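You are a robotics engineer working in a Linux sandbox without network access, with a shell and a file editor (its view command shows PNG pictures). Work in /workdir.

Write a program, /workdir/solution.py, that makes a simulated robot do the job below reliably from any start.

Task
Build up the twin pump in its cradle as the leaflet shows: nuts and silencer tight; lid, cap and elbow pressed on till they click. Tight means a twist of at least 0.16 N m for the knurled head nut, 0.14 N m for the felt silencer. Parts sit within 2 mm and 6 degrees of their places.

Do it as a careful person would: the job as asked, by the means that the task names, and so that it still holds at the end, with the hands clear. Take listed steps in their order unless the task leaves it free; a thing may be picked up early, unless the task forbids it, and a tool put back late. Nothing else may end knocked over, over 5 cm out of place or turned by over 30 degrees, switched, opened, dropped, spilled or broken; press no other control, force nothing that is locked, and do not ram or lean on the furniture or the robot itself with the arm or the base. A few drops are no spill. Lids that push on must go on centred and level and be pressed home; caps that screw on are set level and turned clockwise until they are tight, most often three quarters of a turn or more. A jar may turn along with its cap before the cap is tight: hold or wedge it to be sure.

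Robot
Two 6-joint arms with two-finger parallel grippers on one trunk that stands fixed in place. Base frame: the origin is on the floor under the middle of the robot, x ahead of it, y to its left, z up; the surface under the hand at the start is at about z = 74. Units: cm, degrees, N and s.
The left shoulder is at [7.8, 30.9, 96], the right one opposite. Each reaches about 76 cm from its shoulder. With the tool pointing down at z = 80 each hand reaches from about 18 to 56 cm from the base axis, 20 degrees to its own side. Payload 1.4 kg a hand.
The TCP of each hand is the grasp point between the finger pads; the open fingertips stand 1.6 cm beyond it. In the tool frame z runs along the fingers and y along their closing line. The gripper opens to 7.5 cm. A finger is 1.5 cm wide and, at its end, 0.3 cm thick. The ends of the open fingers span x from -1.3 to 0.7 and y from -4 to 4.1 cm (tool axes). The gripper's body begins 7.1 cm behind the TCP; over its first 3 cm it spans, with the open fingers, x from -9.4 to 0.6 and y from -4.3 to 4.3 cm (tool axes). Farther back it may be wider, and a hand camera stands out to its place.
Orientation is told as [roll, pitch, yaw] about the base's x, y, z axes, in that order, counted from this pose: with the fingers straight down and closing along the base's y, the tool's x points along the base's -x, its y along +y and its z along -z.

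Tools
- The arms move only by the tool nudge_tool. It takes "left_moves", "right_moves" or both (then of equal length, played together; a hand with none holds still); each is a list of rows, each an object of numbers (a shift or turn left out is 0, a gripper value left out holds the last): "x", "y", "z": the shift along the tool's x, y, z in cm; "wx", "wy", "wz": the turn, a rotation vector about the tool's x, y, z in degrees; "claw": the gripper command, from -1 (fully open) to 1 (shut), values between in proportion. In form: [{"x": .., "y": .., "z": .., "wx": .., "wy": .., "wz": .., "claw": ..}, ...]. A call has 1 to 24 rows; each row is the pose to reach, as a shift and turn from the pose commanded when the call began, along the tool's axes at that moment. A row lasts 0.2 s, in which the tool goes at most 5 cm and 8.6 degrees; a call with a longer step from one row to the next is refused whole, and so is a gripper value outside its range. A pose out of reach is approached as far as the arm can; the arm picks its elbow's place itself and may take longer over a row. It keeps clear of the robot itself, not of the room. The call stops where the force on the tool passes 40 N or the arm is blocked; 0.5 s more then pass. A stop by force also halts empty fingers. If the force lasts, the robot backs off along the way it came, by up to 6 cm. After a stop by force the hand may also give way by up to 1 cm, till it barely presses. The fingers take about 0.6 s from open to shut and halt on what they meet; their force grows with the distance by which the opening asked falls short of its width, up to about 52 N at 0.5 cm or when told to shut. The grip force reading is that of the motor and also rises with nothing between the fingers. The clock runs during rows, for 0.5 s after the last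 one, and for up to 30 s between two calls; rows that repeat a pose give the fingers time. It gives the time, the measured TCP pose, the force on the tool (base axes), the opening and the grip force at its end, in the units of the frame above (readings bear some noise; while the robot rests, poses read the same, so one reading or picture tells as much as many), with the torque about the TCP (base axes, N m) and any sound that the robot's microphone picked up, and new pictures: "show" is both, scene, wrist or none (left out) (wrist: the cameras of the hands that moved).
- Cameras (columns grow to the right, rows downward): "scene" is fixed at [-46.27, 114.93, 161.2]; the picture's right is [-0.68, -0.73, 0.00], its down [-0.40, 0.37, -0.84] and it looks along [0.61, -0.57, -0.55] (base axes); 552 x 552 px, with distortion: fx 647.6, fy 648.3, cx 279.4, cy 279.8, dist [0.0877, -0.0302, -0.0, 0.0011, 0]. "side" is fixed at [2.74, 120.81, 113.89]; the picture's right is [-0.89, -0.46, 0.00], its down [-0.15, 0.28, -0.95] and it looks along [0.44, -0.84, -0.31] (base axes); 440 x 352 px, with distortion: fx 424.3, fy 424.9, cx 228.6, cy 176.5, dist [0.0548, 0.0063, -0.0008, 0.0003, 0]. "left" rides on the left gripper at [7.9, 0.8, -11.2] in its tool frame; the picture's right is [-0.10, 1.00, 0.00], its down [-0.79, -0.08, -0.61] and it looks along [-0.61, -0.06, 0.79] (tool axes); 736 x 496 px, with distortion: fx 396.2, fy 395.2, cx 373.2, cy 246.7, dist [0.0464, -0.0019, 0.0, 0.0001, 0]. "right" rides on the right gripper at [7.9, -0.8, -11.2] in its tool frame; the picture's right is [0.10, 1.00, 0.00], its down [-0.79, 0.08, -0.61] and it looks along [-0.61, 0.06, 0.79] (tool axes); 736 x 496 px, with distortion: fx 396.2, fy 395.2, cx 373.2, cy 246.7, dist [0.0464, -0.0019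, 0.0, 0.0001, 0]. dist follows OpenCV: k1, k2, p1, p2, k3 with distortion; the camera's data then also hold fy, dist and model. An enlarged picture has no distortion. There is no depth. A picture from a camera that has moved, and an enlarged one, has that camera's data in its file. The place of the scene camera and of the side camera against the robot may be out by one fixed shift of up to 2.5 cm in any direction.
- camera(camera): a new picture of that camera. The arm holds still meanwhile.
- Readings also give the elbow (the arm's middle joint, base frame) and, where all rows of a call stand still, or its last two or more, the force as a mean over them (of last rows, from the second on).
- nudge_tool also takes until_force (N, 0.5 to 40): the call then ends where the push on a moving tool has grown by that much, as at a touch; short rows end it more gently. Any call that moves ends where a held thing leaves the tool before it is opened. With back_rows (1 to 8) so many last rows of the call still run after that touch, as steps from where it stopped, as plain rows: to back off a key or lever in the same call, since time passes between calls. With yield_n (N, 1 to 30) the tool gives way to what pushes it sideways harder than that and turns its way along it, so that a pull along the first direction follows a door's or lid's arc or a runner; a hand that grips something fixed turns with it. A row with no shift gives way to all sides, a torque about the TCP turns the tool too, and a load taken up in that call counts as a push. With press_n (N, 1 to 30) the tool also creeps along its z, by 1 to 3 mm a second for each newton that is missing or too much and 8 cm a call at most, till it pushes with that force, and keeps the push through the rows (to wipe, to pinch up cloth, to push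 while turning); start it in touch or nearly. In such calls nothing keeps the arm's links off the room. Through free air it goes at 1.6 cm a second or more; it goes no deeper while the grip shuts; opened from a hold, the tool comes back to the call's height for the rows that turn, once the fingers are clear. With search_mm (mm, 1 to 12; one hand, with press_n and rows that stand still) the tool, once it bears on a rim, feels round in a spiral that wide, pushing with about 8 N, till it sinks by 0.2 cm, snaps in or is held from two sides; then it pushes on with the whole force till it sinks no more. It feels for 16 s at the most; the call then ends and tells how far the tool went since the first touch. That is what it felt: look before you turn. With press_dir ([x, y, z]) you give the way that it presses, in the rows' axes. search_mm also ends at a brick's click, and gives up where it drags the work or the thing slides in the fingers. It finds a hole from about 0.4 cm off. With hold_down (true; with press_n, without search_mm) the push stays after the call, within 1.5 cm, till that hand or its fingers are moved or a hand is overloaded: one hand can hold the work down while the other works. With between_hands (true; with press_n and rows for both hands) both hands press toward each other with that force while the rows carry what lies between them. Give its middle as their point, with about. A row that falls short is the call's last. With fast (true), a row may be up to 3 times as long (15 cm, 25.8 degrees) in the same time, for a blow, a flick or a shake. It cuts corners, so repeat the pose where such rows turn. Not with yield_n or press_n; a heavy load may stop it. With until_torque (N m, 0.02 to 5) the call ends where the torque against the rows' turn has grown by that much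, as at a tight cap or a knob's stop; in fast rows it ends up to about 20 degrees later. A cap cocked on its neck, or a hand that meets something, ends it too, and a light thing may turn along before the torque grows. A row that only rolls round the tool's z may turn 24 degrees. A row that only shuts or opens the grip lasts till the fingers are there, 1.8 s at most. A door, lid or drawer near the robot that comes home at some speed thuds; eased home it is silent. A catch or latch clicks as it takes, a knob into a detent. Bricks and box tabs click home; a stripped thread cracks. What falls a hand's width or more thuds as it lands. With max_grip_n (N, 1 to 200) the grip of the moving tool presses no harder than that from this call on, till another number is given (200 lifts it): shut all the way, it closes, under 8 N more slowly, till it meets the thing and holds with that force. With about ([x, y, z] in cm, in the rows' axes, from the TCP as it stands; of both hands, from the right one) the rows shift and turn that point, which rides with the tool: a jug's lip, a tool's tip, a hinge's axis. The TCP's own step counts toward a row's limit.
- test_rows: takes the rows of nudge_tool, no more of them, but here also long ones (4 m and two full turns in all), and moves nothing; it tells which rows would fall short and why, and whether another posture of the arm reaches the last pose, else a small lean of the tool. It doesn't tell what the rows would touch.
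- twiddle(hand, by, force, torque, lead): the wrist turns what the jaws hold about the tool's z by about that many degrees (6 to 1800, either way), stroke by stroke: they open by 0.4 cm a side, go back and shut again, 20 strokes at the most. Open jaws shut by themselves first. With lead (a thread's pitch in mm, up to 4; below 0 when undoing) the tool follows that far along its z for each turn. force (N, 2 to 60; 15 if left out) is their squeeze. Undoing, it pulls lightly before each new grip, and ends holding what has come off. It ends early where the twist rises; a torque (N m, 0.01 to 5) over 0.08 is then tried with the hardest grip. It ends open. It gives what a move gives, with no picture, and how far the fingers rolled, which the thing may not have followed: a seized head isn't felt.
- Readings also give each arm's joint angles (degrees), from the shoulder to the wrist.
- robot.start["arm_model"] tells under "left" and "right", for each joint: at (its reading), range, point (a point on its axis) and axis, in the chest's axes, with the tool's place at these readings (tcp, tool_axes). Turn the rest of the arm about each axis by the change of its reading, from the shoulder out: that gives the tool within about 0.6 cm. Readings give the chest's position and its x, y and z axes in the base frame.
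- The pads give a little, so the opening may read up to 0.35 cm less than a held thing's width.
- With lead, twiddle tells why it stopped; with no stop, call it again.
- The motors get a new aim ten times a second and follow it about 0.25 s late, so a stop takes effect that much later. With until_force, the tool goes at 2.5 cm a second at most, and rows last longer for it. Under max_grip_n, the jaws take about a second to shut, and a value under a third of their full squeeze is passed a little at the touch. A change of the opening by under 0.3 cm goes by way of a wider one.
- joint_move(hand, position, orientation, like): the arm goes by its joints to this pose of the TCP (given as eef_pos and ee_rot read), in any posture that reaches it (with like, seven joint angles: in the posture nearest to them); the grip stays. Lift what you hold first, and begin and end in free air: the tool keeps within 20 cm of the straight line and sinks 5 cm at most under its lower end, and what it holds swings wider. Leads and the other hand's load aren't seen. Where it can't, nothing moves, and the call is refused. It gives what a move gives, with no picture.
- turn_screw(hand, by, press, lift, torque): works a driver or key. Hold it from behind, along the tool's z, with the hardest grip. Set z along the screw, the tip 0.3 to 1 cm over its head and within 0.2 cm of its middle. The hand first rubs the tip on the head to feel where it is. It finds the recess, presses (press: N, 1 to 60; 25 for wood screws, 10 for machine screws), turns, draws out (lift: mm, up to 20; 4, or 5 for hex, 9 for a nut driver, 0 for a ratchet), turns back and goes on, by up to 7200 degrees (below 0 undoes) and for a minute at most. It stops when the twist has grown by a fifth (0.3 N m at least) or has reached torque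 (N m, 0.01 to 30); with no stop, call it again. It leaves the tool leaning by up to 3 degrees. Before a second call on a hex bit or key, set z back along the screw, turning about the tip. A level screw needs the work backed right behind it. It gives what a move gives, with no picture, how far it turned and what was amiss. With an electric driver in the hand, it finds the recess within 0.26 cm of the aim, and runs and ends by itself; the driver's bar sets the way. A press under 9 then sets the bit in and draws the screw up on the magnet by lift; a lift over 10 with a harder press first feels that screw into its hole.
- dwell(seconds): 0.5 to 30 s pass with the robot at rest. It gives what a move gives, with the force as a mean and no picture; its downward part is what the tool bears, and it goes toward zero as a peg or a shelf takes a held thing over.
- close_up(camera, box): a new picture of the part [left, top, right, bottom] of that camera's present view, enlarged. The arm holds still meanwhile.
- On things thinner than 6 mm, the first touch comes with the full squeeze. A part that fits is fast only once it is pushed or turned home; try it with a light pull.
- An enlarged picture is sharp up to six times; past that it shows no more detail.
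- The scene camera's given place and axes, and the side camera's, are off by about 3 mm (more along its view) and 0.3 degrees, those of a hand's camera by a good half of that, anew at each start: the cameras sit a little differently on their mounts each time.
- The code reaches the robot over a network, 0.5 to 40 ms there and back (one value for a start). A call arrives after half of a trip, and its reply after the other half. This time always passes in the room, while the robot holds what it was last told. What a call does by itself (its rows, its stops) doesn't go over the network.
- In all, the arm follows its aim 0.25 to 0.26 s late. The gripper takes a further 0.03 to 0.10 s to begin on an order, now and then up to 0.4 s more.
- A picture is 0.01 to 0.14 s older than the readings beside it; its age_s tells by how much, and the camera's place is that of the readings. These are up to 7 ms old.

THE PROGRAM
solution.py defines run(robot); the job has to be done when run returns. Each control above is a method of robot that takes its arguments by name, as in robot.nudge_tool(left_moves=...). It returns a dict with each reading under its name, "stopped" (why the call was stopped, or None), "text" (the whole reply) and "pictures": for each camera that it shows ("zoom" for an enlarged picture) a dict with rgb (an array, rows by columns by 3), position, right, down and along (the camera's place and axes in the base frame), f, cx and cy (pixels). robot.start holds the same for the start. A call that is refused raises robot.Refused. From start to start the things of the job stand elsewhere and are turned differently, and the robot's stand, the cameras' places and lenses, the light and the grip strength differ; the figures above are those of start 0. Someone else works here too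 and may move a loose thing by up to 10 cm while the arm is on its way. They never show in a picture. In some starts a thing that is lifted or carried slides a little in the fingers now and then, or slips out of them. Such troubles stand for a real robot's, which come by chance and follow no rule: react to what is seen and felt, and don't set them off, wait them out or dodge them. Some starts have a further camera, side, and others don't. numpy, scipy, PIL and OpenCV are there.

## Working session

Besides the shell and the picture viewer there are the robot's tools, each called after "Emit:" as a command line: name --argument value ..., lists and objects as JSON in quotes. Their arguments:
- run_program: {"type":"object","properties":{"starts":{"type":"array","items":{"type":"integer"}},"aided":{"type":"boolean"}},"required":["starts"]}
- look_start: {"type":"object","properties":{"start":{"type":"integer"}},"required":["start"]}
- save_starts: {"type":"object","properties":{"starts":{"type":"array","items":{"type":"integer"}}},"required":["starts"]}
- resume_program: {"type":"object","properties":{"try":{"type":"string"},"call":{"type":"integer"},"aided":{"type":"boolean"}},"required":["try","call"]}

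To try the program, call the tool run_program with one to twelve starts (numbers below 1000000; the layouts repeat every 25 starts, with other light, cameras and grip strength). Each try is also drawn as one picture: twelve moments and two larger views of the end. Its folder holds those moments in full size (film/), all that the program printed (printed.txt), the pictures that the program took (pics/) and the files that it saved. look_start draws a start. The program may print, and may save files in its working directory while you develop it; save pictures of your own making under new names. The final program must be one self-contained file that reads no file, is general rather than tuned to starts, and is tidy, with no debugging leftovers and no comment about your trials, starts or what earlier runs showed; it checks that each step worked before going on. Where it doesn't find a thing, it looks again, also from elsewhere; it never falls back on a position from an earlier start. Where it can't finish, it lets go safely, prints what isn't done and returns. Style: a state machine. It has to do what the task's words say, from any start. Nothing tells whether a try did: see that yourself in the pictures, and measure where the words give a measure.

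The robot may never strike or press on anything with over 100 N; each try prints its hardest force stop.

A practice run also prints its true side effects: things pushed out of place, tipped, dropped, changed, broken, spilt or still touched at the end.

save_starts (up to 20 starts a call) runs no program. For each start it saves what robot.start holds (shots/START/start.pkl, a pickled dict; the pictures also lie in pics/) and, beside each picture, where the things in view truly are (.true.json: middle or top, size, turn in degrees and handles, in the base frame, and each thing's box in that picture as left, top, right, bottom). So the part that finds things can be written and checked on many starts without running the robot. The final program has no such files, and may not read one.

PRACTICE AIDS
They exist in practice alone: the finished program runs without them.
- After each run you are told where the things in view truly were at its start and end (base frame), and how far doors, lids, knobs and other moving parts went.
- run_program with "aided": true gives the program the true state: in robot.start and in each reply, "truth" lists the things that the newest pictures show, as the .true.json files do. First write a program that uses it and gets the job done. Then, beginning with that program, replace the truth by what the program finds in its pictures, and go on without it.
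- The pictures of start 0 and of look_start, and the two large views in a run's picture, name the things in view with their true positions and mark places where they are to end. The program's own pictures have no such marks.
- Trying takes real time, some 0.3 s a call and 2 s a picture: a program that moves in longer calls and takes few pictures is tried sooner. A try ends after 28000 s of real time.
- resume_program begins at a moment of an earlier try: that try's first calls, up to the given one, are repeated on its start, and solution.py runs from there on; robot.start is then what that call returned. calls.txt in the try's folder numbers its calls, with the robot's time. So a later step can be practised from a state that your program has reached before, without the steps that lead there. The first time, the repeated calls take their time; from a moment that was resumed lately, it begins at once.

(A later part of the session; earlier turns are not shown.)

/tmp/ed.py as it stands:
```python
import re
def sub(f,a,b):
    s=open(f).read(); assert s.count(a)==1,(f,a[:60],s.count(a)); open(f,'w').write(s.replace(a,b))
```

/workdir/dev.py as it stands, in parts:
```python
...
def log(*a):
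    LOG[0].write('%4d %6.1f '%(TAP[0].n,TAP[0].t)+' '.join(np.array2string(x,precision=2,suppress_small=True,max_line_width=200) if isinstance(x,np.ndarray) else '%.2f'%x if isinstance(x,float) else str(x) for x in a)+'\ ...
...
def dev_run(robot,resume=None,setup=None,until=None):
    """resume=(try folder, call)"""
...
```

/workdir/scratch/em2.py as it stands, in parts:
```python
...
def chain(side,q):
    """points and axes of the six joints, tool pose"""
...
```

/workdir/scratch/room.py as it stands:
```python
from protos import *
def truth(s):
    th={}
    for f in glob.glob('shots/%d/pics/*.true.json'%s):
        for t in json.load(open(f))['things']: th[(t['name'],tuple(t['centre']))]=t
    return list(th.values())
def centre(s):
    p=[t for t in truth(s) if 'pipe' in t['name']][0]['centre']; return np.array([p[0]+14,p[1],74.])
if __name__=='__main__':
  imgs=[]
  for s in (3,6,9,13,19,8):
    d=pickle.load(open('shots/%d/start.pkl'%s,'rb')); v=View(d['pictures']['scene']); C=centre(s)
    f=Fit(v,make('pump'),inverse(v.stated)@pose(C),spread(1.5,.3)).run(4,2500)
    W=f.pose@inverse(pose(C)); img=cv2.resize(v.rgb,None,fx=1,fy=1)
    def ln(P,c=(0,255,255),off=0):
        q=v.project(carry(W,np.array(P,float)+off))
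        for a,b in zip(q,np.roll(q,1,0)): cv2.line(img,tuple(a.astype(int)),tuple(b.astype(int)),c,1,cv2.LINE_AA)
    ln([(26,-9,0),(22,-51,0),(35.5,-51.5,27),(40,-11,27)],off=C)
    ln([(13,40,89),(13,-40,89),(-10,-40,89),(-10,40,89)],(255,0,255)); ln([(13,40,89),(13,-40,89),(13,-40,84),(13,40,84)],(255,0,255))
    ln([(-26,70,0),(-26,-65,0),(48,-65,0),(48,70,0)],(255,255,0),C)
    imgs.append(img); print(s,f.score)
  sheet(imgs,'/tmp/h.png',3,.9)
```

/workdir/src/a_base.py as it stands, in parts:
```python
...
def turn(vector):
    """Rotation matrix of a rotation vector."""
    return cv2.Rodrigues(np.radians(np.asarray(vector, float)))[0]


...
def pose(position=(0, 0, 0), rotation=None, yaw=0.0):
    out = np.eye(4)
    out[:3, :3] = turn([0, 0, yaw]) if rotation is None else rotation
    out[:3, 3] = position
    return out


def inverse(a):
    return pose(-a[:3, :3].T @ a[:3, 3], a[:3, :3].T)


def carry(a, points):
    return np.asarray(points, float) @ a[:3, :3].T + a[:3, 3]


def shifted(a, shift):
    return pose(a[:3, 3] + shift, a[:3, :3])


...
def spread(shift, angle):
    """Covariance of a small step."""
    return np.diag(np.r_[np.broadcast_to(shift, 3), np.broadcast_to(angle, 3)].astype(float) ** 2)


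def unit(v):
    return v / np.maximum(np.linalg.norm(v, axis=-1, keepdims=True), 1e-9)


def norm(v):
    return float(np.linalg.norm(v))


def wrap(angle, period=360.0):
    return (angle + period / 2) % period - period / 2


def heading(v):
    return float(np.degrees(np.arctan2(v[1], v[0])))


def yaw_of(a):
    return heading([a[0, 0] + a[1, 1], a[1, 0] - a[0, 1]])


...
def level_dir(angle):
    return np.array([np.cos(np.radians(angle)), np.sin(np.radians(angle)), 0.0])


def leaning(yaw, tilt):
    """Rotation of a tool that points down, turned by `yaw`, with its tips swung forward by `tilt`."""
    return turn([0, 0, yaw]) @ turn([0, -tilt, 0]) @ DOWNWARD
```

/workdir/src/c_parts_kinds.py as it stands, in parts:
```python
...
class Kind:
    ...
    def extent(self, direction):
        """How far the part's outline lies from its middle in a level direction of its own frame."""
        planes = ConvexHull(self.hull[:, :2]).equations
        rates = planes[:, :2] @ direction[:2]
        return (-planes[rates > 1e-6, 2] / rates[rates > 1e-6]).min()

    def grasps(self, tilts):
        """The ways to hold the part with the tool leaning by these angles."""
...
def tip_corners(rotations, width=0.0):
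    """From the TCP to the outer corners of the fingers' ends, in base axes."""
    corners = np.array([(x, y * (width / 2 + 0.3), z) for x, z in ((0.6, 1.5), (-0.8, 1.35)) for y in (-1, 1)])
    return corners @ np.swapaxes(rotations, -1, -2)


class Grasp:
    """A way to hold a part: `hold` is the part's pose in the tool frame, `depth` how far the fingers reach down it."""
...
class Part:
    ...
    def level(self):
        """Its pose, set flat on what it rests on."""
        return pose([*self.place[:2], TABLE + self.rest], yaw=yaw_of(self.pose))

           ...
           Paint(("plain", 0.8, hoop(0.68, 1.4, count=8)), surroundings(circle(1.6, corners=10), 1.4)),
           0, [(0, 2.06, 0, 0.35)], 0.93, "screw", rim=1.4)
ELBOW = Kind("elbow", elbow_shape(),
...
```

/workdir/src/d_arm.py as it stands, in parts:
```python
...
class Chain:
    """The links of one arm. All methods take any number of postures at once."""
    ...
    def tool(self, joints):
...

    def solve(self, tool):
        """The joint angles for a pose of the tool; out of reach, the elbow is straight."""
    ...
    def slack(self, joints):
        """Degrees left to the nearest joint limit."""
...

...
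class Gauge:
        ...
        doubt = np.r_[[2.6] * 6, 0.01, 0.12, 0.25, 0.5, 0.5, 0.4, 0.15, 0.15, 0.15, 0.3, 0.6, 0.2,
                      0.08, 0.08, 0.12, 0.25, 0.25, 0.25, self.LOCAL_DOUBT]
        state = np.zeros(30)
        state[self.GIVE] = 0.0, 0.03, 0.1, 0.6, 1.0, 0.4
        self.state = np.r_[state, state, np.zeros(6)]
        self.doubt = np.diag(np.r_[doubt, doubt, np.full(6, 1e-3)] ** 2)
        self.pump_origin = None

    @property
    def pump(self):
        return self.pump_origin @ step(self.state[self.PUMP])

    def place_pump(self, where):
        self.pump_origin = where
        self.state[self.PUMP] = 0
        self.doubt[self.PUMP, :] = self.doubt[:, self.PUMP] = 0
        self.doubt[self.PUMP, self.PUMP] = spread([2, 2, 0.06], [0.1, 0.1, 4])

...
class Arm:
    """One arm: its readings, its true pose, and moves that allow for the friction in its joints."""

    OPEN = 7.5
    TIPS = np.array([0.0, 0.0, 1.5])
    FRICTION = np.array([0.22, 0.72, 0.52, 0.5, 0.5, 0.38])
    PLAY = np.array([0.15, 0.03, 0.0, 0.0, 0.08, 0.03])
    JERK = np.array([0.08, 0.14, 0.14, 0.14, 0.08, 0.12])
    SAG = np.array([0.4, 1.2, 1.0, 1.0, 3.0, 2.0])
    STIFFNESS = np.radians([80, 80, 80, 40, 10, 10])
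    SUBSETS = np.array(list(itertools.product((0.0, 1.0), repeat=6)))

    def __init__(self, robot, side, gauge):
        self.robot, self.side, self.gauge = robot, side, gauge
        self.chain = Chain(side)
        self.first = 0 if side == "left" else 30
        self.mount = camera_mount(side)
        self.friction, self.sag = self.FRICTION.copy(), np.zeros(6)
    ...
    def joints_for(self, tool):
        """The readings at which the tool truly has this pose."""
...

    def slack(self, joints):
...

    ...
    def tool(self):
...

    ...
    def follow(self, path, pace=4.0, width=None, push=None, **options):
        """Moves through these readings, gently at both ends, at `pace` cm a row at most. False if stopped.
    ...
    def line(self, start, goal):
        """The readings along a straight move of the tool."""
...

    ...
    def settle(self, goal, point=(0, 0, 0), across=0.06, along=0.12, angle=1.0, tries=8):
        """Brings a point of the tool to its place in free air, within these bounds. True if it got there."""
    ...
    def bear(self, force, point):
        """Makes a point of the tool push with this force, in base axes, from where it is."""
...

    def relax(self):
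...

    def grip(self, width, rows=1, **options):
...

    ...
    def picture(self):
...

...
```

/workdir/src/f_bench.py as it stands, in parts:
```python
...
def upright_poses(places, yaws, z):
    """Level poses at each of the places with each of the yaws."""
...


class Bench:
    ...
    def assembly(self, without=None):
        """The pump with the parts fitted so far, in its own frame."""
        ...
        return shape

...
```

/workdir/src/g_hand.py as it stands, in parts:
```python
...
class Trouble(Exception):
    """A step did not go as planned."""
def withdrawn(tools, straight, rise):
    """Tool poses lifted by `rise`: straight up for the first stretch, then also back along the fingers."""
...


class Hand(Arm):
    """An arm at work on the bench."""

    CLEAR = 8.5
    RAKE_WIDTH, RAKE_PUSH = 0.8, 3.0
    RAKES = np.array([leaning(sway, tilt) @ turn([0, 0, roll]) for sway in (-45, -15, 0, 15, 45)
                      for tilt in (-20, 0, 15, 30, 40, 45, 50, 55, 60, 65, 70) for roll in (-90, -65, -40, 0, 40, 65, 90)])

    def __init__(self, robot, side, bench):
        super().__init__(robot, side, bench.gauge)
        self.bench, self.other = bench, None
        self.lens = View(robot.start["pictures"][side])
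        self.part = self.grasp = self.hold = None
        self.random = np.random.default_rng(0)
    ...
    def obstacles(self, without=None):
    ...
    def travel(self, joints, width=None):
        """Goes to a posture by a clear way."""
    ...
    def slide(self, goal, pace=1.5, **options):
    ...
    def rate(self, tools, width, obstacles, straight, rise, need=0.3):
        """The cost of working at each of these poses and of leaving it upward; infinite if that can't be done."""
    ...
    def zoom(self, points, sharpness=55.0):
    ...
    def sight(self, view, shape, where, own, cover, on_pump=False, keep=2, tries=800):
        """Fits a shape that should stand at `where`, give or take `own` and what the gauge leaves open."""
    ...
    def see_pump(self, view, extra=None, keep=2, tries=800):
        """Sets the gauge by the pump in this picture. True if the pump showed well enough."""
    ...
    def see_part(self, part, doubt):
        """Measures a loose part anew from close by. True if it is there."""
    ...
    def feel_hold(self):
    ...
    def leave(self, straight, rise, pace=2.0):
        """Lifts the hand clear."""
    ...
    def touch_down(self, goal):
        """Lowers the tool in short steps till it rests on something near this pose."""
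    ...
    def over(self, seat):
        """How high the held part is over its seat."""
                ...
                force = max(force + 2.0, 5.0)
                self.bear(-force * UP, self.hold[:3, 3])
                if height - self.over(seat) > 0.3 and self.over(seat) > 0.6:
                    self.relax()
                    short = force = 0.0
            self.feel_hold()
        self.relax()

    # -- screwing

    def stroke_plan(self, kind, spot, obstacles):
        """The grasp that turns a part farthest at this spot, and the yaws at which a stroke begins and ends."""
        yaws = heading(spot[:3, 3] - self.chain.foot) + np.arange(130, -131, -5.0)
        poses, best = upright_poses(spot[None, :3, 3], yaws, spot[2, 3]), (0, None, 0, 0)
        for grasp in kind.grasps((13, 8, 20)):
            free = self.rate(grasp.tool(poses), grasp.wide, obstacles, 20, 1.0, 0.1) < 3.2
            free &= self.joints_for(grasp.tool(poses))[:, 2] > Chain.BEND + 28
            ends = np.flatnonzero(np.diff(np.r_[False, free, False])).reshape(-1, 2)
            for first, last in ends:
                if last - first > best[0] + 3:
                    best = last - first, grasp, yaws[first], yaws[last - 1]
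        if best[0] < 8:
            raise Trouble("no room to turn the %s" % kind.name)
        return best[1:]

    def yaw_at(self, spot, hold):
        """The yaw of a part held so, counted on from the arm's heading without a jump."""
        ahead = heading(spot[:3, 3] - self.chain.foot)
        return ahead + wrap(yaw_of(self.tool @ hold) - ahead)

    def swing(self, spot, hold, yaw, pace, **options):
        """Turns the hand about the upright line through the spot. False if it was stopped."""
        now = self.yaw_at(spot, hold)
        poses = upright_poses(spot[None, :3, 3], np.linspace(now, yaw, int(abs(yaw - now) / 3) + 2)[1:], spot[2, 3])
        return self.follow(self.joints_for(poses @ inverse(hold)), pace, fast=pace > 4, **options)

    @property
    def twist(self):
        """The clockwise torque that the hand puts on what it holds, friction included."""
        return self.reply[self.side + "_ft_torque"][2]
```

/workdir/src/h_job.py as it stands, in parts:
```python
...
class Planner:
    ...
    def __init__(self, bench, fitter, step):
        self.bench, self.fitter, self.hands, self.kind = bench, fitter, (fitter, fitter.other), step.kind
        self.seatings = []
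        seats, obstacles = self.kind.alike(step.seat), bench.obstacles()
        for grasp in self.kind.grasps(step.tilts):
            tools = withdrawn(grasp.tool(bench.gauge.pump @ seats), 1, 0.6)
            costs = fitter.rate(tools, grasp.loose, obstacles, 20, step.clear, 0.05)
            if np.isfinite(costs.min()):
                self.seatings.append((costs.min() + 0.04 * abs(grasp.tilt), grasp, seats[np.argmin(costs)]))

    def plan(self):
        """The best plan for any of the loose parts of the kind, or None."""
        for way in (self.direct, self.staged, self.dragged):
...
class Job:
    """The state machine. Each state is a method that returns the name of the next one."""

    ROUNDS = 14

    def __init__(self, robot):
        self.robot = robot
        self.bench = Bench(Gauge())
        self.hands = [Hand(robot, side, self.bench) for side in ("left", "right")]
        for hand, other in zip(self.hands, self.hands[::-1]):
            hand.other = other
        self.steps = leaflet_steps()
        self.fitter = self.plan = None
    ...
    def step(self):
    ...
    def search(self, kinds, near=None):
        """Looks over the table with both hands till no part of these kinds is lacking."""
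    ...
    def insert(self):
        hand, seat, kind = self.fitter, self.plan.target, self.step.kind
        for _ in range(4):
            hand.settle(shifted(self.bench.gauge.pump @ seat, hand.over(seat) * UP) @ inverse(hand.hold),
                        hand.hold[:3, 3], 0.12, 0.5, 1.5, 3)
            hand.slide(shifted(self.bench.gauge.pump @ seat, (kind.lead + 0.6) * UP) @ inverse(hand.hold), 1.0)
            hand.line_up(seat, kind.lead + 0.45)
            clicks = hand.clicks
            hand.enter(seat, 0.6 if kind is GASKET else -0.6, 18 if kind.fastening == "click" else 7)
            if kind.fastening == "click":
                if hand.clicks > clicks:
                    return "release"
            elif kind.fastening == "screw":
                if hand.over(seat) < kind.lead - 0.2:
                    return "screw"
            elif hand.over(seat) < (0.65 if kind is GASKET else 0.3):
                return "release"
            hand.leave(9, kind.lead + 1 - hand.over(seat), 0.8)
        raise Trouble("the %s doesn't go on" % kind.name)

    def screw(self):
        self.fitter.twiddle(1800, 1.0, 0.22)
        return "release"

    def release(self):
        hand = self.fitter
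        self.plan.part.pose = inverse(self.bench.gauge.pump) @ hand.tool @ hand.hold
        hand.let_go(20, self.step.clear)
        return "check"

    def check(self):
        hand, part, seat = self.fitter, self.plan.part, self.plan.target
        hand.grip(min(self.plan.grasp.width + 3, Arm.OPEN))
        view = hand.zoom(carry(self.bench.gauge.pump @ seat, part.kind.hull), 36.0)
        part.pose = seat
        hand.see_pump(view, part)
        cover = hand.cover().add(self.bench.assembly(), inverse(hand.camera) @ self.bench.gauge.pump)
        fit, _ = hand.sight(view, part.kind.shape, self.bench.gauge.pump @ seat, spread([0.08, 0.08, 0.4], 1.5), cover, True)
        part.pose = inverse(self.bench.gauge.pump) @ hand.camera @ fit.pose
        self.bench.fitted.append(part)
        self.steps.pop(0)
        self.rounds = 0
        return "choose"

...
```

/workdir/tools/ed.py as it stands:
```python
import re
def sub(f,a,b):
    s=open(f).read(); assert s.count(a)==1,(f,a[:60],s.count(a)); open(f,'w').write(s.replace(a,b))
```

```bash
cd /workdir
cat > /tmp/e.py <<'E'
import sys; sys.path.insert(0,'/workdir/tools')
from ed import sub
sub('src/d_arm.py','np.radians([80, 80, 80, 40, 10, 10])','np.radians([80, 80, 80, 10, 10, 10])')
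s=open('src/g_hand.py').read()
i=s.index('    # -- screwing')
s=s[:i]+'''    # -- screwing

    def free_to_turn(self, hold, width, poses, obstacles):
        """For each pose of a part that is held so, whether the hand can stand there with ease."""
        tools = poses @ inverse(hold)
        return (self.rate(tools, width, obstacles, 20, 1.0, 0.1) < 3.2) & (self.joints_for(tools)[:, 2] > Chain.BEND + 28)

    def stroke_plan(self, kind, spot, obstacles):
        """The grasp that turns a part farthest at this spot, and the yaws at which a stroke begins and ends."""
        yaws = heading(spot[:3, 3] - self.chain.foot) + np.arange(130, -131, -5.0)
        poses, best = upright_poses(spot[None, :3, 3], yaws, spot[2, 3]), (0, None, 0, 0)
        for grasp in kind.grasps((13, 8, 20, 28)):
            free = self.free_to_turn(grasp.hold, grasp.wide, poses, obstacles)
            for first, last in np.flatnonzero(np.diff(np.r_[False, free, False])).reshape(-1, 2):
                if last - first > best[0] + 3:
                    best = last - first, grasp, yaws[first], yaws[last - 1]
        if best[0] < 8:
            raise Trouble("no room to turn the %s" % kind.name)
        return best[1:]

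    def yaw_at(self, spot, hold):
        """The yaw of a part held so, counted on from the arm's heading without a jump."""
        ahead = heading(spot[:3, 3] - self.chain.foot)
        return ahead + wrap(yaw_of(self.tool @ hold) - ahead)

    def swing(self, spot, hold, yaw, pace, **options):
        """Turns the hand about the upright line through the spot. False if it was stopped."""
        now = self.yaw_at(spot, hold)
        poses = upright_poses(spot[None, :3, 3], np.linspace(now, yaw, int(abs(yaw - now) / 3) + 2)[1:], spot[2, 3])
        return self.follow(self.joints_for(poses @ inverse(hold)), pace, fast=pace > 4, **options)

    @property
    def twist(self):
        """The clockwise torque that the hand puts on what it holds, friction included."""
        return self.reply[self.side + "_ft_torque"][2]

    def wind(self, spot, hold, end, pace, tight):
        """One clockwise stroke as far as the yaw `end`. True if the twist has risen to `tight` on the way."""
        if self.swing(spot, hold, end, pace, push=self.SCREW_PUSH, until_torque=0.25) and self.twist < tight:
            return False
        yaw = self.yaw_at(spot, hold)
        while self.twist < tight and yaw > end:
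            yaw -= 6
            self.swing(spot, hold, yaw, 3.0, push=self.SCREW_PUSH)
        return self.twist >= tight
'''
s=s.replace('    RAKE_WIDTH, RAKE_PUSH = 0.8, 3.0\n','    RAKE_WIDTH, RAKE_PUSH, SCREW_PUSH = 0.8, 6.0, 3.0\n')
s=s.replace('''    @property
    def holds(self):''','''    def see_seated(self, part, sharpness=40.0):
        """Measures how a part sits on the pump, near where it should. True if it shows there."""
        kind = part.kind
        view = self.zoom(carry(self.gauge.pump @ part.pose, kind.hull * max(2.6 / kind.radius, 1)), sharpness)
        self.see_pump(view, part)
        cover = self.cover().add(self.bench.assembly(part), inverse(self.camera) @ self.gauge.pump)
        doubt = spread([0.08, 0.08, 0.3], [1.5, 1.5, 2.0 if kind.period else 0.1])
        fit, _ = self.sight(view, kind.shape, self.gauge.pump @ part.pose, doubt, cover, True)
        if fit.score > 0.5:
            part.pose = inverse(self.gauge.pump) @ self.camera @ fit.pose
        return fit.score > 0.5

    @property
    def holds(self):''')
open('src/g_hand.py','w').write(s)
sub('src/h_job.py','''            costs = fitter.rate(tools, grasp.loose, obstacles, 20, step.clear, 0.05)
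''','''            costs = fitter.rate(tools, grasp.loose, obstacles, 20, step.clear, 0.05)
            if self.kind.fastening == "screw":
                free = fitter.free_to_turn(grasp.hold, grasp.wide, shifted_all(bench.gauge.pump @ seats, 0.5 * UP), obstacles)
                room = np.cumprod([np.roll(free, k) for k in range(13)], 0).sum(0)
                costs += np.where(room > 3, 0.3 * (13 - room), np.inf)
''')
sub('src/h_job.py','shifted_all(bench.gauge.pump @ seats, 0.5 * UP)','pose(0.5 * UP) @ bench.gauge.pump @ seats')
s=open('src/h_job.py').read()
i=s.index('    def screw(self):'); j=s.index('    def release(self):')
s=s[:i]+'''    def start_thread(self):
        """Turns the part into its thread before the fingers first let go of it."""
        hand, part, seat = self.fitter, self.plan.part, self.plan.target
        spot = shifted(self.bench.gauge.pump @ seat, hand.over(seat) * UP)
        yaws = hand.yaw_at(spot, hand.hold) - np.arange(0, 220, 5.0)
        free = hand.free_to_turn(hand.hold, hand.grasp.wide, upright_poses(spot[None, :3, 3], yaws, spot[2, 3]),
                                 self.bench.obstacles())
        hand.swing(spot, hand.hold, yaws[np.argmin(np.r_[True, free[3:], False]) + 1], 4.0,
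                   push=hand.SCREW_PUSH, until_torque=0.3)
        hand.relax()
        hand.feel_hold()
        part.pose, hand.part = shifted(seat, hand.over(seat) * UP), None
        hand.grip(hand.grasp.loose, 2)
        hand.grip(hand.grasp.wide)
        return "screw"

    def screw(self):
        """Runs the part down stroke by stroke till it withstands a firm twist."""
        hand, part, seat, gauge = self.fitter, self.plan.part, self.plan.target, self.bench.gauge
        grasp, begin, end = hand.stroke_plan(part.kind, gauge.pump @ seat, self.bench.obstacles())
        spot = shifted(gauge.pump @ part.pose, 0.3 * UP)
        hand.slide(grasp.tool(pose(spot[:3, 3], yaw=np.clip(hand.yaw_at(spot, hand.grasp.hold), end, begin))), 2.0)
        hand.grasp = grasp
        for _ in range(self.STROKES):
            hand.swing(shifted(gauge.pump @ part.pose, 0.3 * UP), grasp.hold, begin, 8.0)
            if not hand.see_seated(part, 50.0):
                raise Trouble("the %s doesn't show on its thread" % part.kind.name)
            height = (part.pose - seat)[2, 3]
            part.pose = shifted(seat, height * UP)
            spot = gauge.pump @ part.pose
            hand.settle(grasp.tool(pose(spot[:3, 3], yaw=begin)), hand.TIPS, 0.12, 0.1, 1.5, 4)
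            hand.grip(0.0)
            tight = hand.wind(spot, grasp.hold, end, 8.0 if height > 0.18 else 4.0, self.TIGHT)
            hand.relax()
            hand.grip(grasp.wide)
            if tight:
                hand.leave(20, 4.0)
                return "check"
        raise Trouble("the %s doesn't get tight" % part.kind.name)

'''+s[j:]
s=s.replace('return "screw"\n            elif','return "start_thread"\n            elif').replace('    ROUNDS = 14\n','    ROUNDS, STROKES = 14, 24\n    TIGHT = 0.42\n').replace('17.39','17.3')
i=s.index('        view = hand.zoom(carry(self.bench.gauge.pump @ seat, part.kind.hull), 36.0)'); j=s.index('        self.bench.fitted.append(part)')
s=s[:i]+'''        part.pose = seat
        hand.see_seated(part)
'''+s[j:]
open('src/h_job.py','w').write(s)
sub('src/c_parts_kinds.py','0.35)], 0.93, "screw"','0.35)], 1.02, "screw"')
E
./py /tmp/e.py; cat scratch/offline.py; cat scratch/far2.py | head -40
```

```text
"""offline Job with true layout; no robot"""
from load import *
from room import truth,centre
class Fake:
    class Refused(Exception): pass
    def __init__(s,st): s.start=pickle.load(open('/workdir/shots/%d/start.pkl'%st,'rb'))
NM={'sleeve':SLEEVE,'plate':PLATE,'reed':REED,'gasket':GASKET,'black':BLACK_HEAD,'silver':SILVER_HEAD,'pipe':PIPE,'capacitor':CAPACITOR,'nut':NUT,'silencer':SILENCER}
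def make_job(st):
    job=Job(Fake(st)); b=job.bench; C=centre(st)
    b.gauge.state[:]=0
    b.place_pump(pose(C)); v=View(job.robot.start['pictures']['scene'])
    f=b.find_pump(v,v.stated); b.note_leaflet(v,b.gauge.pump@inverse(f.pose),Shape())
    for t in truth(st):
        k=[v for n,v in NM.items() if n in t['name']][0]
        rest={GASKET:1.7,PIPE:0.3}.get(k,0.0)
        b.loose.append(Part(k,pose([*t['centre'][:2],TABLE+rest],yaw=t['yaw']+90+180*(k is SILVER_HEAD)),rest))
    b.note_fixtures(); job.fitter=job.hands[0 if C[1]>0 else 1]
    for h in job.hands:
        sg=h.chain.sign; h.joints=h.joints_for(pose([22,-52*sg,102],leaning(-50*sg,5))); h.aim=h.joints.copy()
    return job
if __name__=='__main__':
  for st in map(int,sys.argv[1:]):
    job=make_job(st); out=[]; t0=time.process_time(); worst=0
    while job.steps:
        k=job.step.kind; seat=job.step.seat
        for rnd in range(6):
            parts=[p for p in job.bench.loose if p.kind is k]
            if not parts: break
            t1=time.process_time(); P=Planner(job.bench,job.fitter,job.step)
            if not P.seatings: out.append('NOSEAT '+k.name); break
            pl=P.plan(); worst=max(worst,time.process_time()-t1)
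            if pl is None or rnd==5:
                part=parts[0]; r=[np.hypot(*(part.place-h.chain.foot)[:2]) for h in job.hands]; h=job.hands[np.argmin(r)]
                out.append('FAIL:%s(%.0f,%.0f r%.0f yaw%.0f)'%(k.name,*(part.place-job.bench.gauge.pump[:3,3])[:2],min(r),wrap(yaw_of(part.pose)-heading(part.place-h.chain.foot),180)))
                job.bench.loose.remove(part); break
            if pl.then=='bring': job.bench.loose.remove(pl.part); break
            out.append('%s:%s%s%d'%(pl.then[0],k.name[:3],pl.hand.side[0].upper(),pl.grasp.tilt))
            if pl.then=='drag': out[-1]+='(r%.0f,%.0f,%s c%.0f)'%(np.hypot(*(pl.part.place-pl.hand.chain.foot)[:2]),norm(pl.target),'hole' if k.holes and norm((inverse(pl.grasp.hold)@[0,0,1.5,1])[:2])<2.5 else 'rim',pl.cost); pl.part.pose=shifted(pl.part.pose,pl.target)
            else: pl.part.pose,pl.part.rest=pl.target,0.0
        job.bench.fitted.append(Part(k,seat)); job.steps.pop(0)
    print(st,job.bench.gauge.pump[:2,3].round(),' '.join(out),'%.0fs/%.0f'%(time.process_time()-t0,worst),flush=True)
from offline import *
for st in range(25):
    C=centre(st); out=[]
    for t in truth(st):
        k=[v for n,v in NM.items() if n in t['name']][0]; p=np.array(t['centre'][:2])
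        r=[np.hypot(*(p-[6,y])) for y in (30,-30)]; y=(30,-30)[int(np.argmin(r))]
        if min(r)>59: out.append('%s r%.0f%s (%.0f,%.0f)%s'%(k.name[:5],min(r),'LR'[y<0],*(p-C[:2]),' a%.0f'%wrap(t['yaw']+90-heading(p-[6,y]),180) if k.period else ''))
    print(st,np.round(C[:2]),len(truth(st)),' | '.join(out))
```

```bash
cd /workdir; cat > scratch/rakex.py <<'E'
from dev import *
def finger_pts(w):
    P=[]
    for s in (-1,1):
        for o in (0,1):
            for t in np.linspace(0,1,40):
                th=0.3+0.16*t*1.5
                P+=[(0.6+0.02*t,s*(w/2+o*th),1.5-1.5*t),(-0.8-1.0*t,s*(w/2+o*th),1.35-1.35*t),(0.6-1.4*t,s*(w/2+o*.3),1.5-.15*t)]
        for t in np.linspace(0,1,12): P+=[(0.6,s*(w/2+.3*t),1.5),(-.8,s*(w/2+.3*t),1.35)]
    return np.array(P)
def in_hole(R,w,rho):
    P=finger_pts(w)@R.T; lo=P[:,2].min(); best=None
    for d in np.arange(0.04,0.6,0.02):
        c,r=cv2.minEnclosingCircle(P[P[:,2]<lo+d,:2].astype(np.float32))
        if r>rho-0.02: break
        best=d,np.r_[c,lo+d]
    return best
def holes(h,part,obst,tilts,rolls,which,shift):
    k=part.kind; out=[]; hd=heading(part.place-h.chain.foot); w=1.6
    H=[((0,-1.6,2.19),.5),((0,1.2,2.19),.5)] if which=='port' else [((x,0,k.rim),.33) for x in(-3.4,3.4)]
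    for tilt,roll,(p,rho) in itertools.product(tilts,rolls,H):
        R=turn([0,0,hd])@leaning(0,tilt)@turn([0,0,roll]); b=in_hole(R,w,rho)
        if b is None: continue
        P=carry(part.level,p); T=pose(P-b[1],R); c=h.rate(T[None],w,obst,1.5,8.5,0.3)[0]
        if np.isfinite(c): out.append((c-10*b[0]+0.1*norm(P-h.chain.foot),T,w,b[1]@R,b[0],tilt,roll,p))
    return min(out,key=lambda o:o[0]) if out else None
def rims(h,part,obst,tilts,rolls,over,shift):
    k=part.kind; out=[]; hd=heading(part.place-h.chain.foot); d=-unit(shift)
    for tilt,roll in itertools.product(tilts,rolls):
        R=turn([0,0,hd])@leaning(0,tilt)@turn([0,0,roll]); C=tip_corners(R,0.0); C=C[np.argsort(C[:,2])]; low=C[:2].mean(0); low[2]=C[0,2]
        dip=min(over*np.tan(np.radians(90-tilt)),k.rim-.05)
        P=part.level[:3,3]+d*(k.extent(d@part.level[:3,:3])+over)+(k.rim-dip)*UP; T=pose(P-low,R)
        c=h.rate(T[None],0.3,obst,1.5,8.5,0.3)[0]
        if np.isfinite(c): out.append((c+.02*tilt,T,0.0,low@R,dip,tilt,roll))
    return min(out,key=lambda o:o[0]) if out else None
def rake(job,part,name,find,push,length=3.5):
    h=min(job.hands,key=lambda h:norm(part.place-h.chain.foot)); job.use(h); shift=-length*level_dir(heading(part.place-h.chain.foot))
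    o=find(h,part,job.bench.obstacles(part),shift)
    log('RAKE',name,part.kind.name,'r %.1f a %.0f'%(norm((part.place-h.chain.foot)[:2]),wrap(yaw_of(part.pose)-heading(-shift),180)),o and o[4:],push)
    if o is None: return
    _,T,w,pt,dip=o[:5]; g=Grasp(inverse(T)@part.level,w,0,0); p0=part.pose.copy()
    h.travel(h.joints_for(withdrawn(T,1.5,8.5)),max(w,0.05)); h.see_part(part,0.6)
    h.slide(withdrawn(g.tool(part.level),1.5,2.0),1.5); ok=h.see_part(part,0.25); p0=part.pose.copy()
    T=g.tool(part.pose); h.settle(shifted(T,(dip+0.35)*UP),pt,0.08,0.2,2.5,6); tag=lambda t:log(t,(carry(h.tool,pt)-carry(T,pt))@turn([0,0,heading(-shift)]),h.joints[2],h.aim-h.joints,h.force)
    tag('over'); h.touch_down(T); tag('down'); h.bear(-0.5*push*UP,pt); tag('half'); h.zoom(carry(part.pose,part.kind.hull),60)
    s0=h.tool
    for f in (0.4,1.0): h.follow(h.line(h.tool,shifted(s0,f*shift)),0.5,push=push); tag('pull')
    h.picture(); h.relax(); h.leave(1.5,5)
    for f in (0.8,0.4,0):
        part.pose=shifted(p0,f*shift)
        if h.see_part(part,1.5): h.leave(0,3.5); break
    else: h.leave(0,3.5); log('lost'); job.bench.loose.remove(part); job.search([part.kind],part.place); part=min([p for p in job.bench.loose if p.kind is part.kind],key=lambda p:norm(p.place-p0[:3,3]))
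    log('MOVED',(part.place-p0[:3,3])@turn([0,0,heading(-shift)]),wrap(yaw_of(part.pose)-yaw_of(p0)))
def series(robot,todo):
    job=dev_run(robot,until=lambda j:j.state=='choose')
    far=lambda k:max([p for p in job.bench.loose if p.kind is k],key=lambda p:min(norm(p.place-h.chain.foot) for h in job.hands))
    for k,what,tilts,rolls,push in todo:
        find=(lambda h,p,o,s:rims(h,p,o,tilts,rolls,what,s)) if isinstance(what,float) else (lambda h,p,o,s:holes(h,p,o,tilts,rolls,what,s))
        try: rake(job,far(k),what,find,push)
        except Trouble as e: log('TROUBLE',e)
        except Exception: log(traceback.format_exc())
E
cat > solution.py <<'E'
import sys; sys.path[:0]=['/workdir/scratch','/workdir']
from rakex import *
ST=int(os.getcwd().split('start')[-1])
B=BLACK_HEAD; ANY=(0,15,-15,30,-30,45,-45,60,-60); T=(45,50,55,60)
def run(robot):
    if ST==2: return dev_run(robot)
    series(robot,{
     6:[(B,'stud',T,ANY,6),(B,'stud',T,ANY,9),(B,'port',T,ANY,6),(B,'port',T,ANY,9),(PLATE,.9,(45,50),(90,-90),5),(PLATE,.9,(45,),(0,),5),(B,'stud',(45,),(0,),4),(B,.9,(55,),(90,-90),8)],
     8:[(B,'port',T,ANY,6),(B,'port',T,ANY,9),(B,.9,(50,55),(90,-90),6),(B,.9,(50,55),(90,-90),10),(B,'port',(45,50),(0,),4),(B,.9,(45,),(0,),6),(B,.9,(45,),(90,-90),5)],
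     16:[(B,'stud',T,ANY,8),(B,'port',T,ANY,8),(B,'port',T,ANY,12),(B,1.2,(55,60),(90,-90),10),(B,.9,(50,),(90,-90),8),(PLATE,.9,(45,),(90,-90),3),(PLATE,'stud',(45,),(0,),5)],
     17:[(NUT,1.0,(55,60),(90,-90),3),(NUT,1.2,(50,55),(90,-90),3),(NUT,1.2,(45,50),(90,-90),5),(NUT,1.2,(45,),(0,),3),(B,.9,(55,),(90,-90),8),(B,'port',(55,),(45,-45),8),(B,'stud',(55,),(30,-30),8)]}[ST])
E
./py - <<'E'
import sys; sys.path[:0]=['/workdir/scratch']
from rakex import *
for rho in (.5,.33):
  for tilt in (45,50,55,60):
    print(rho,tilt,[ (r,round((in_hole(leaning(0,tilt)@turn([0,0,r]),1.6,rho) or [0])[0],2)) for r in (0,15,30,45,60,75)])
ch=Chain('left')
for tilt in (45,50,55,60,65):
  row=[]
  for roll in (0,15,30,45,60,75,90):
    R=leaning(0,tilt)@turn([0,0,roll]); C=tip_corners(R,0); low=C[np.argmin(C[:,2])]
    rs=np.arange(60,80,.1); T=np.array([pose(np.r_[6+r,30,76]-low,R) for r in rs]); q=ch.solve(T)
    cam=(R@[8.65,.8*np.sign(1),-12.25]-low)[2]-1.55
    row.append('%.1f(c%.1f)'%(rs[ch.slack(q)>2].max(),cam))
  print(tilt,*row)
E
```

```text
0.5 45 [(0, 0), (15, np.float64(0.34)), (30, np.float64(0.46)), (45, np.float64(0.42)), (60, np.float64(0.34)), (75, np.float64(0.22))]
0.5 50 [(0, 0), (15, np.float64(0.36)), (30, np.float64(0.44)), (45, np.float64(0.4)), (60, np.float64(0.34)), (75, np.float64(0.22))]
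0.5 55 [(0, 0), (15, np.float64(0.4)), (30, np.float64(0.4)), (45, np.float64(0.38)), (60, np.float64(0.32)), (75, np.float64(0.22))]
0.5 60 [(0, 0), (15, np.float64(0.38)), (30, np.float64(0.34)), (45, np.float64(0.32)), (60, np.float64(0.28)), (75, np.float64(0.2))]
0.33 45 [(0, 0), (15, np.float64(0.3)), (30, np.float64(0.28)), (45, np.float64(0.26)), (60, np.float64(0.2)), (75, np.float64(0.14))]
0.33 50 [(0, 0), (15, np.float64(0.26)), (30, np.float64(0.26)), (45, np.float64(0.24)), (60, np.float64(0.2)), (75, np.float64(0.14))]
0.33 55 [(0, 0), (15, np.float64(0.26)), (30, np.float64(0.24)), (45, np.float64(0.22)), (60, np.float64(0.2)), (75, np.float64(0.14))]
0.33 60 [(0, 0), (15, np.float64(0.22)), (30, np.float64(0.2)), (45, np.float64(0.18)), (60, np.float64(0.18)), (75, np.float64(0.12))]
45 67.7(c2.5) 67.8(c2.9) 68.1(c3.6) 68.6(c4.7) 69.2(c6.0) 70.0(c7.5) 70.8(c9.0)
50 69.6(c1.1) 69.6(c1.5) 69.9(c2.4) 70.3(c3.5) 70.9(c4.9) 71.5(c6.5) 72.3(c8.1)
55 71.3(c-0.3) 71.3(c0.2) 71.5(c1.1) 71.9(c2.3) 72.3(c3.8) 72.9(c5.5) 73.5(c7.2)
60 72.8(c-1.6) 72.8(c-1.2) 73.0(c-0.2) 73.2(c1.1) 73.6(c2.7) 74.0(c4.4) 74.5(c6.3)
65 74.1(c-3.0) 74.1(c-2.5) 74.2(c-1.6) 74.4(c-0.2) 74.6(c1.5) 74.9(c3.3) 75.3(c5.3)
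```

```bash
cd /workdir; sed -i "s/'stud',(45,),(0,)/'stud',(45,),(20,-20)/g; s/'port',(45,50),(0,)/'port',(45,50),(25,-25)/" solution.py; ./py scratch/offline.py 2
```

```text
2 [43. 21.] s:capL45 s:sleL30 s:valL25 s:gasR15 s:blaL5 s:silR-5 13s/2
```

Emit:
run_program --starts '[2,6,8,16,17]' --aided true

```text
start 2: the program ran to its end; ended at 293 s after 111 calls; force stops 0; side effects: none; picture: runs/025_start2/film.png
truly, at the start (base frame, cm): twin cylinder sleeve middle [60.2, 43.5, 75.6], turned 71.0 degrees; pegged valve plate middle [61.8, 26.3, 74.8], turned 43.0 degrees; reed valve middle [24.1, 63.9, 74.4], turned 94.0 degrees; head gasket middle [40.5, 63.0, 75.8], turned -90.0 degrees; black intake head middle [49.4, 49.6, 75.1], turned 129.0 degrees; twin cylinder sleeve middle [60.7, 11.4, 75.6], turned -19.0 degrees; pegged valve plate middle [41.0, 2.5, 74.8], turned -96.0 degrees; reed valve middle [26.6, 7.2, 74.4], turned 57.0 degrees; head gasket middle [57.0, -21.0, 75.8], turned -90.0 degrees; silver outlet head middle [26.8, -19.9, 75.1], turned 62.0 degrees; copper link pipe middle [29.0, 21.0, 76.4], turned -90.0 degrees; twin pump capacitor middle [63.1, 62.2, 77.6], turned 97.0 degrees; knurled head nut middle [31.8, 34.2, 74.7], turned 147.0 degrees; knurled head nut middle [54.1, 60.6, 74.7], turned 68.0 degrees; knurled head nut middle [57.6, 0.5, 74.7], turned -123.0 degrees; knurled head nut middle [47.7, -6.4, 74.7], turned 75.0 degrees
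truly, at the end (base frame, cm): twin cylinder sleeve middle [60.2, 43.5, 75.6], turned 71.0 degrees; pegged valve plate middle [61.8, 26.3, 74.8], turned 43.0 degrees; reed valve middle [24.1, 63.9, 74.4], turned 94.0 degrees; head gasket middle [40.5, 63.0, 75.8], turned -90.0 degrees; black intake head middle [49.4, 49.6, 75.1], turned 129.0 degrees; twin cylinder sleeve middle [60.7, 11.4, 75.6], turned -19.0 degrees; pegged valve plate middle [41.0, 2.5, 74.8], turned -96.0 degrees; reed valve middle [26.6, 7.2, 74.4], turned 57.0 degrees; head gasket middle [57.0, -21.0, 75.8], turned -90.0 degrees; silver outlet head middle [26.8, -19.9, 75.1], turned 62.0 degrees; copper link pipe middle [29.0, 21.0, 76.4], turned -90.0 degrees; twin pump capacitor middle [63.1, 62.2, 77.6], turned 97.0 degrees; knurled head nut middle [31.8, 34.2, 74.7], turned 147.0 degrees; knurled head nut middle [54.1, 60.6, 74.7], turned 68.0 degrees; knurled head nut middle [57.6, 0.5, 74.7], turned -123.0 degrees; knurled head nut middle [47.7, -6.4, 74.7], turned 75.0 degrees
Not done: capacitor, lid, cap, sleeve, sleeve, valve plate, valve plate, reed valve, reed valve, gasket, gasket, black head, silver head, nut, nut, nut, nut, elbow, silencer, pipe
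fitted 0 pump [43.34 20.82 74.29]

start 6: the program ran to its end; ended at 278 s after 217 calls; force stops 1, the hardest at 40 N; side effects: none; picture: runs/025_start6/film.png
truly, at the start (base frame, cm): twin cylinder sleeve middle [30.4, 34.6, 75.6], turned 161.0 degrees; pegged valve plate middle [70.1, 45.1, 74.8], turned 144.0 degrees; reed valve middle [51.8, 12.5, 74.4], turned 2.0 degrees; head gasket middle [40.4, 62.9, 75.8], turned -91.0 degrees; black intake head middle [71.8, 63.2, 75.1], turned -62.0 degrees; twin cylinder sleeve middle [65.5, 26.4, 75.6], turned 95.0 degrees; pegged valve plate middle [36.5, -19.3, 74.8], turned 162.0 degrees; reed valve middle [49.4, -30.6, 74.4], turned 138.0 degrees; head gasket middle [57.0, -21.0, 75.8], turned -90.0 degrees; silver outlet head middle [42.6, -2.3, 75.1], turned 110.0 degrees; copper link pipe middle [29.0, 21.0, 76.4], turned -90.0 degrees; twin pump capacitor middle [35.7, 56.3, 77.6], turned -117.0 degrees; knurled head nut middle [49.0, 41.5, 74.7], turned 25.0 degrees; knurled head nut middle [52.0, 70.9, 74.7], turned -121.0 degrees; knurled head nut middle [51.0, -6.9, 74.7], turned -93.0 degrees; knurled head nut middle [32.9, 4.9, 74.7], turned 51.0 degrees
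truly, at the end (base frame, cm): twin cylinder sleeve middle [30.4, 34.6, 75.6], turned 161.0 degrees; pegged valve plate middle [64.6, 43.4, 74.8], turned 154.0 degrees; reed valve middle [51.8, 12.5, 74.4], turned 2.0 degrees; head gasket middle [40.4, 62.9, 75.8], turned -91.0 degrees; black intake head middle [62.3, 58.3, 75.1], turned -69.0 degrees; twin cylinder sleeve middle [65.5, 26.4, 75.6], turned 95.0 degrees; pegged valve plate middle [36.5, -19.3, 74.8], turned 162.0 degrees; reed valve middle [49.4, -30.6, 74.4], turned 138.0 degrees; head gasket middle [57.0, -21.0, 75.8], turned -90.0 degrees; silver outlet head middle [42.6, -2.3, 75.1], turned 110.0 degrees; copper link pipe middle [29.0, 21.0, 76.4], turned -90.0 degrees; twin pump capacitor middle [35.7, 56.3, 77.6], turned -117.0 degrees; knurled head nut middle [49.0, 41.5, 74.7], turned 25.0 degrees; knurled head nut middle [52.0, 70.9, 74.7], turned -121.0 degrees; knurled head nut middle [51.0, -6.9, 74.7], turned -93.0 degrees; knurled head nut middle [32.9, 4.9, 74.7], turned 51.0 degrees
fitted 0 pump [42.56 21.21 74.3 ]

start 8: the program ran to its end; ended at 111 s after 50 calls; force stops 0; side effects: none; picture: runs/025_start8/film.png
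truly, at the start (base frame, cm): twin cylinder sleeve middle [52.2, -7.9, 75.6], turned -137.0 degrees; pegged valve plate middle [40.6, -8.3, 74.8], turned 153.0 degrees; reed valve middle [31.0, -0.2, 74.4], turned -32.0 degrees; head gasket middle [40.5, 13.0, 75.8], turned -90.0 degrees; black intake head middle [73.3, -8.5, 75.1], turned 26.0 degrees; twin cylinder sleeve middle [22.3, -70.5, 75.6], turned -163.0 degrees; pegged valve plate middle [37.3, -49.1, 74.8], turned -20.0 degrees; reed valve middle [45.7, -54.0, 74.4], turned 73.0 degrees; head gasket middle [57.0, -71.0, 75.8], turned -90.0 degrees; silver outlet head middle [56.4, -49.8, 75.1], turned 28.0 degrees; copper link pipe middle [29.0, -29.0, 76.4], turned -90.0 degrees; twin pump capacitor middle [64.4, -9.5, 77.6], turned 99.0 degrees; knurled head nut middle [54.8, 6.8, 74.7], turned 78.0 degrees; knurled head nut middle [61.0, 21.3, 74.7], turned 151.0 degrees; knurled head nut middle [44.4, -77.8, 74.7], turned 63.0 degrees; knurled head nut middle [27.4, -47.0, 74.7], turned 9.0 degrees
truly, at the end (base frame, cm): twin cylinder sleeve middle [52.2, -7.9, 75.6], turned -137.0 degrees; pegged valve plate middle [40.6, -8.3, 74.8], turned 153.0 degrees; reed valve middle [31.0, -0.2, 74.4], turned -32.0 degrees; head gasket middle [40.5, 13.0, 75.8], turned -90.0 degrees; black intake head middle [73.3, -8.5, 75.1], turned 26.0 degrees; twin cylinder sleeve middle [22.3, -70.5, 75.6], turned -163.0 degrees; pegged valve plate middle [37.3, -49.1, 74.8], turned -20.0 degrees; reed valve middle [45.7, -54.0, 74.4], turned 73.0 degrees; head gasket middle [57.0, -71.0, 75.8], turned -90.0 degrees; silver outlet head middle [56.4, -49.8, 75.1], turned 28.0 degrees; copper link pipe middle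 [29.0, -29.0, 76.4], turned -90.0 degrees; twin pump capacitor middle [64.4, -9.5, 77.6], turned 99.0 degrees; knurled head nut middle [54.8, 6.8, 74.7], turned 78.0 degrees; knurled head nut middle [61.0, 21.3, 74.7], turned 151.0 degrees; knurled head nut middle [44.4, -77.8, 74.7], turned 63.0 degrees; knurled head nut middle [27.4, -47.0, 74.7], turned 9.0 degrees
fitted 0 pump [ 43.62 -28.84  74.29]

start 16: the program ran to its end; ended at 281 s after 193 calls; force stops 0; side effects: none; picture: runs/025_start16/film.png
truly, at the start (base frame, cm): twin cylinder sleeve middle [57.9, 62.8, 75.6], turned 125.0 degrees; pegged valve plate middle [65.4, 35.9, 74.8], turned 76.0 degrees; reed valve middle [30.2, 58.9, 74.4], turned 51.0 degrees; head gasket middle [35.5, 68.0, 75.8], turned -90.0 degrees; black intake head middle [72.2, 57.4, 75.1], turned 171.0 degrees; twin cylinder sleeve middle [55.7, 7.5, 75.6], turned 172.0 degrees; pegged valve plate middle [26.6, 10.3, 74.8], turned -76.0 degrees; reed valve middle [22.3, -21.3, 74.4], turned 163.0 degrees; head gasket middle [52.0, -16.0, 75.8], turned -90.0 degrees; silver outlet head middle [35.8, -9.2, 75.1], turned 21.0 degrees; copper link pipe middle [24.0, 26.0, 76.4], turned -90.0 degrees; twin pump capacitor middle [42.3, 54.8, 77.6], turned -102.0 degrees; knurled head nut middle [51.0, 62.3, 74.7], turned -76.0 degrees; knurled head nut middle [55.5, 37.4, 74.7], turned -90.0 degrees; knurled head nut middle [44.5, 3.5, 74.7], turned -14.0 degrees; knurled head nut middle [51.0, 33.5, 74.7], turned 69.0 degrees
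truly, at the end (base frame, cm): twin cylinder sleeve middle [57.9, 62.8, 75.6], turned 125.0 degrees; pegged valve plate middle [59.8, 35.3, 74.8], turned 79.0 degrees; reed valve middle [30.2, 58.9, 74.4], turned 51.0 degrees; head gasket middle [35.5, 68.0, 75.8], turned -90.0 degrees; black intake head middle [61.6, 52.2, 75.1], turned 149.0 degrees; twin cylinder sleeve middle [55.7, 7.5, 75.6], turned 172.0 degrees; pegged valve plate middle [26.6, 10.3, 74.8], turned -76.0 degrees; reed valve middle [22.3, -21.3, 74.4], turned 163.0 degrees; head gasket middle [52.0, -16.0, 75.8], turned -90.0 degrees; silver outlet head middle [35.8, -9.2, 75.1], turned 21.0 degrees; copper link pipe middle [24.0, 26.0, 76.4], turned -90.0 degrees; twin pump capacitor middle [42.3, 54.8, 77.6], turned -102.0 degrees; knurled head nut middle [51.0, 62.3, 74.7], turned -76.0 degrees; knurled head nut middle [54.7, 37.4, 74.7], turned -86.0 degrees; knurled head nut middle [44.5, 3.5, 74.7], turned -14.0 degrees; knurled head nut middle [51.0, 33.5, 74.7], turned 69.0 degrees
fitted 0 pump [37.37 26.2  74.28]

start 17: the program ran to its end; ended at 281 s after 199 calls; force stops 0; side effects: none; picture: runs/025_start17/film.png
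truly, at the start (base frame, cm): twin cylinder sleeve middle [25.5, -8.5, 75.6], turned -124.0 degrees; pegged valve plate middle [43.2, -8.8, 74.8], turned -43.0 degrees; reed valve middle [52.5, 2.6, 74.4], turned 48.0 degrees; head gasket middle [40.5, 13.0, 75.8], turned -90.0 degrees; black intake head middle [50.4, 24.3, 75.1], turned 64.0 degrees; twin cylinder sleeve middle [50.3, -45.7, 75.6], turned 86.0 degrees; pegged valve plate middle [59.4, -55.3, 74.8], turned -140.0 degrees; reed valve middle [43.1, -51.6, 74.4], turned 120.0 degrees; head gasket middle [57.0, -71.0, 75.8], turned -90.0 degrees; silver outlet head middle [24.2, -63.4, 75.1], turned 162.0 degrees; copper link pipe middle [29.0, -29.0, 76.4], turned -90.0 degrees; twin pump capacitor middle [58.3, -23.7, 77.6], turned 39.0 degrees; knurled head nut middle [61.3, 17.2, 74.7], turned -61.0 degrees; knurled head nut middle [32.8, -11.1, 74.7], turned 137.0 degrees; knurled head nut middle [48.1, -57.7, 74.7], turned 170.0 degrees; knurled head nut middle [53.8, -82.9, 74.7], turned 149.0 degrees
truly, at the end (base frame, cm): twin cylinder sleeve middle [25.5, -8.5, 75.6], turned -124.0 degrees; pegged valve plate middle [43.2, -8.8, 74.8], turned -43.0 degrees; reed valve middle [52.5, 2.6, 74.4], turned 48.0 degrees; head gasket middle [40.5, 13.0, 75.8], turned -90.0 degrees; black intake head middle [44.4, 25.3, 75.1], turned 68.0 degrees; twin cylinder sleeve middle [50.3, -45.7, 75.6], turned 86.0 degrees; pegged valve plate middle [59.4, -55.3, 74.8], turned -140.0 degrees; reed valve middle [43.1, -51.6, 74.4], turned 120.0 degrees; head gasket middle [57.0, -71.0, 75.8], turned -90.0 degrees; silver outlet head middle [24.2, -63.4, 75.1], turned 162.0 degrees; copper link pipe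 middle [29.0, -29.0, 76.4], turned -90.0 degrees; twin pump capacitor middle [58.3, -23.7, 77.6], turned 39.0 degrees; knurled head nut middle [61.3, 17.2, 74.7], turned -61.0 degrees; knurled head nut middle [32.8, -11.1, 74.7], turned 137.0 degrees; knurled head nut middle [48.1, -57.7, 74.7], turned 170.0 degrees; knurled head nut middle [46.3, -73.8, 74.7], turned 148.0 degrees
fitted 0 pump [ 42.3  -29.    74.31]
```

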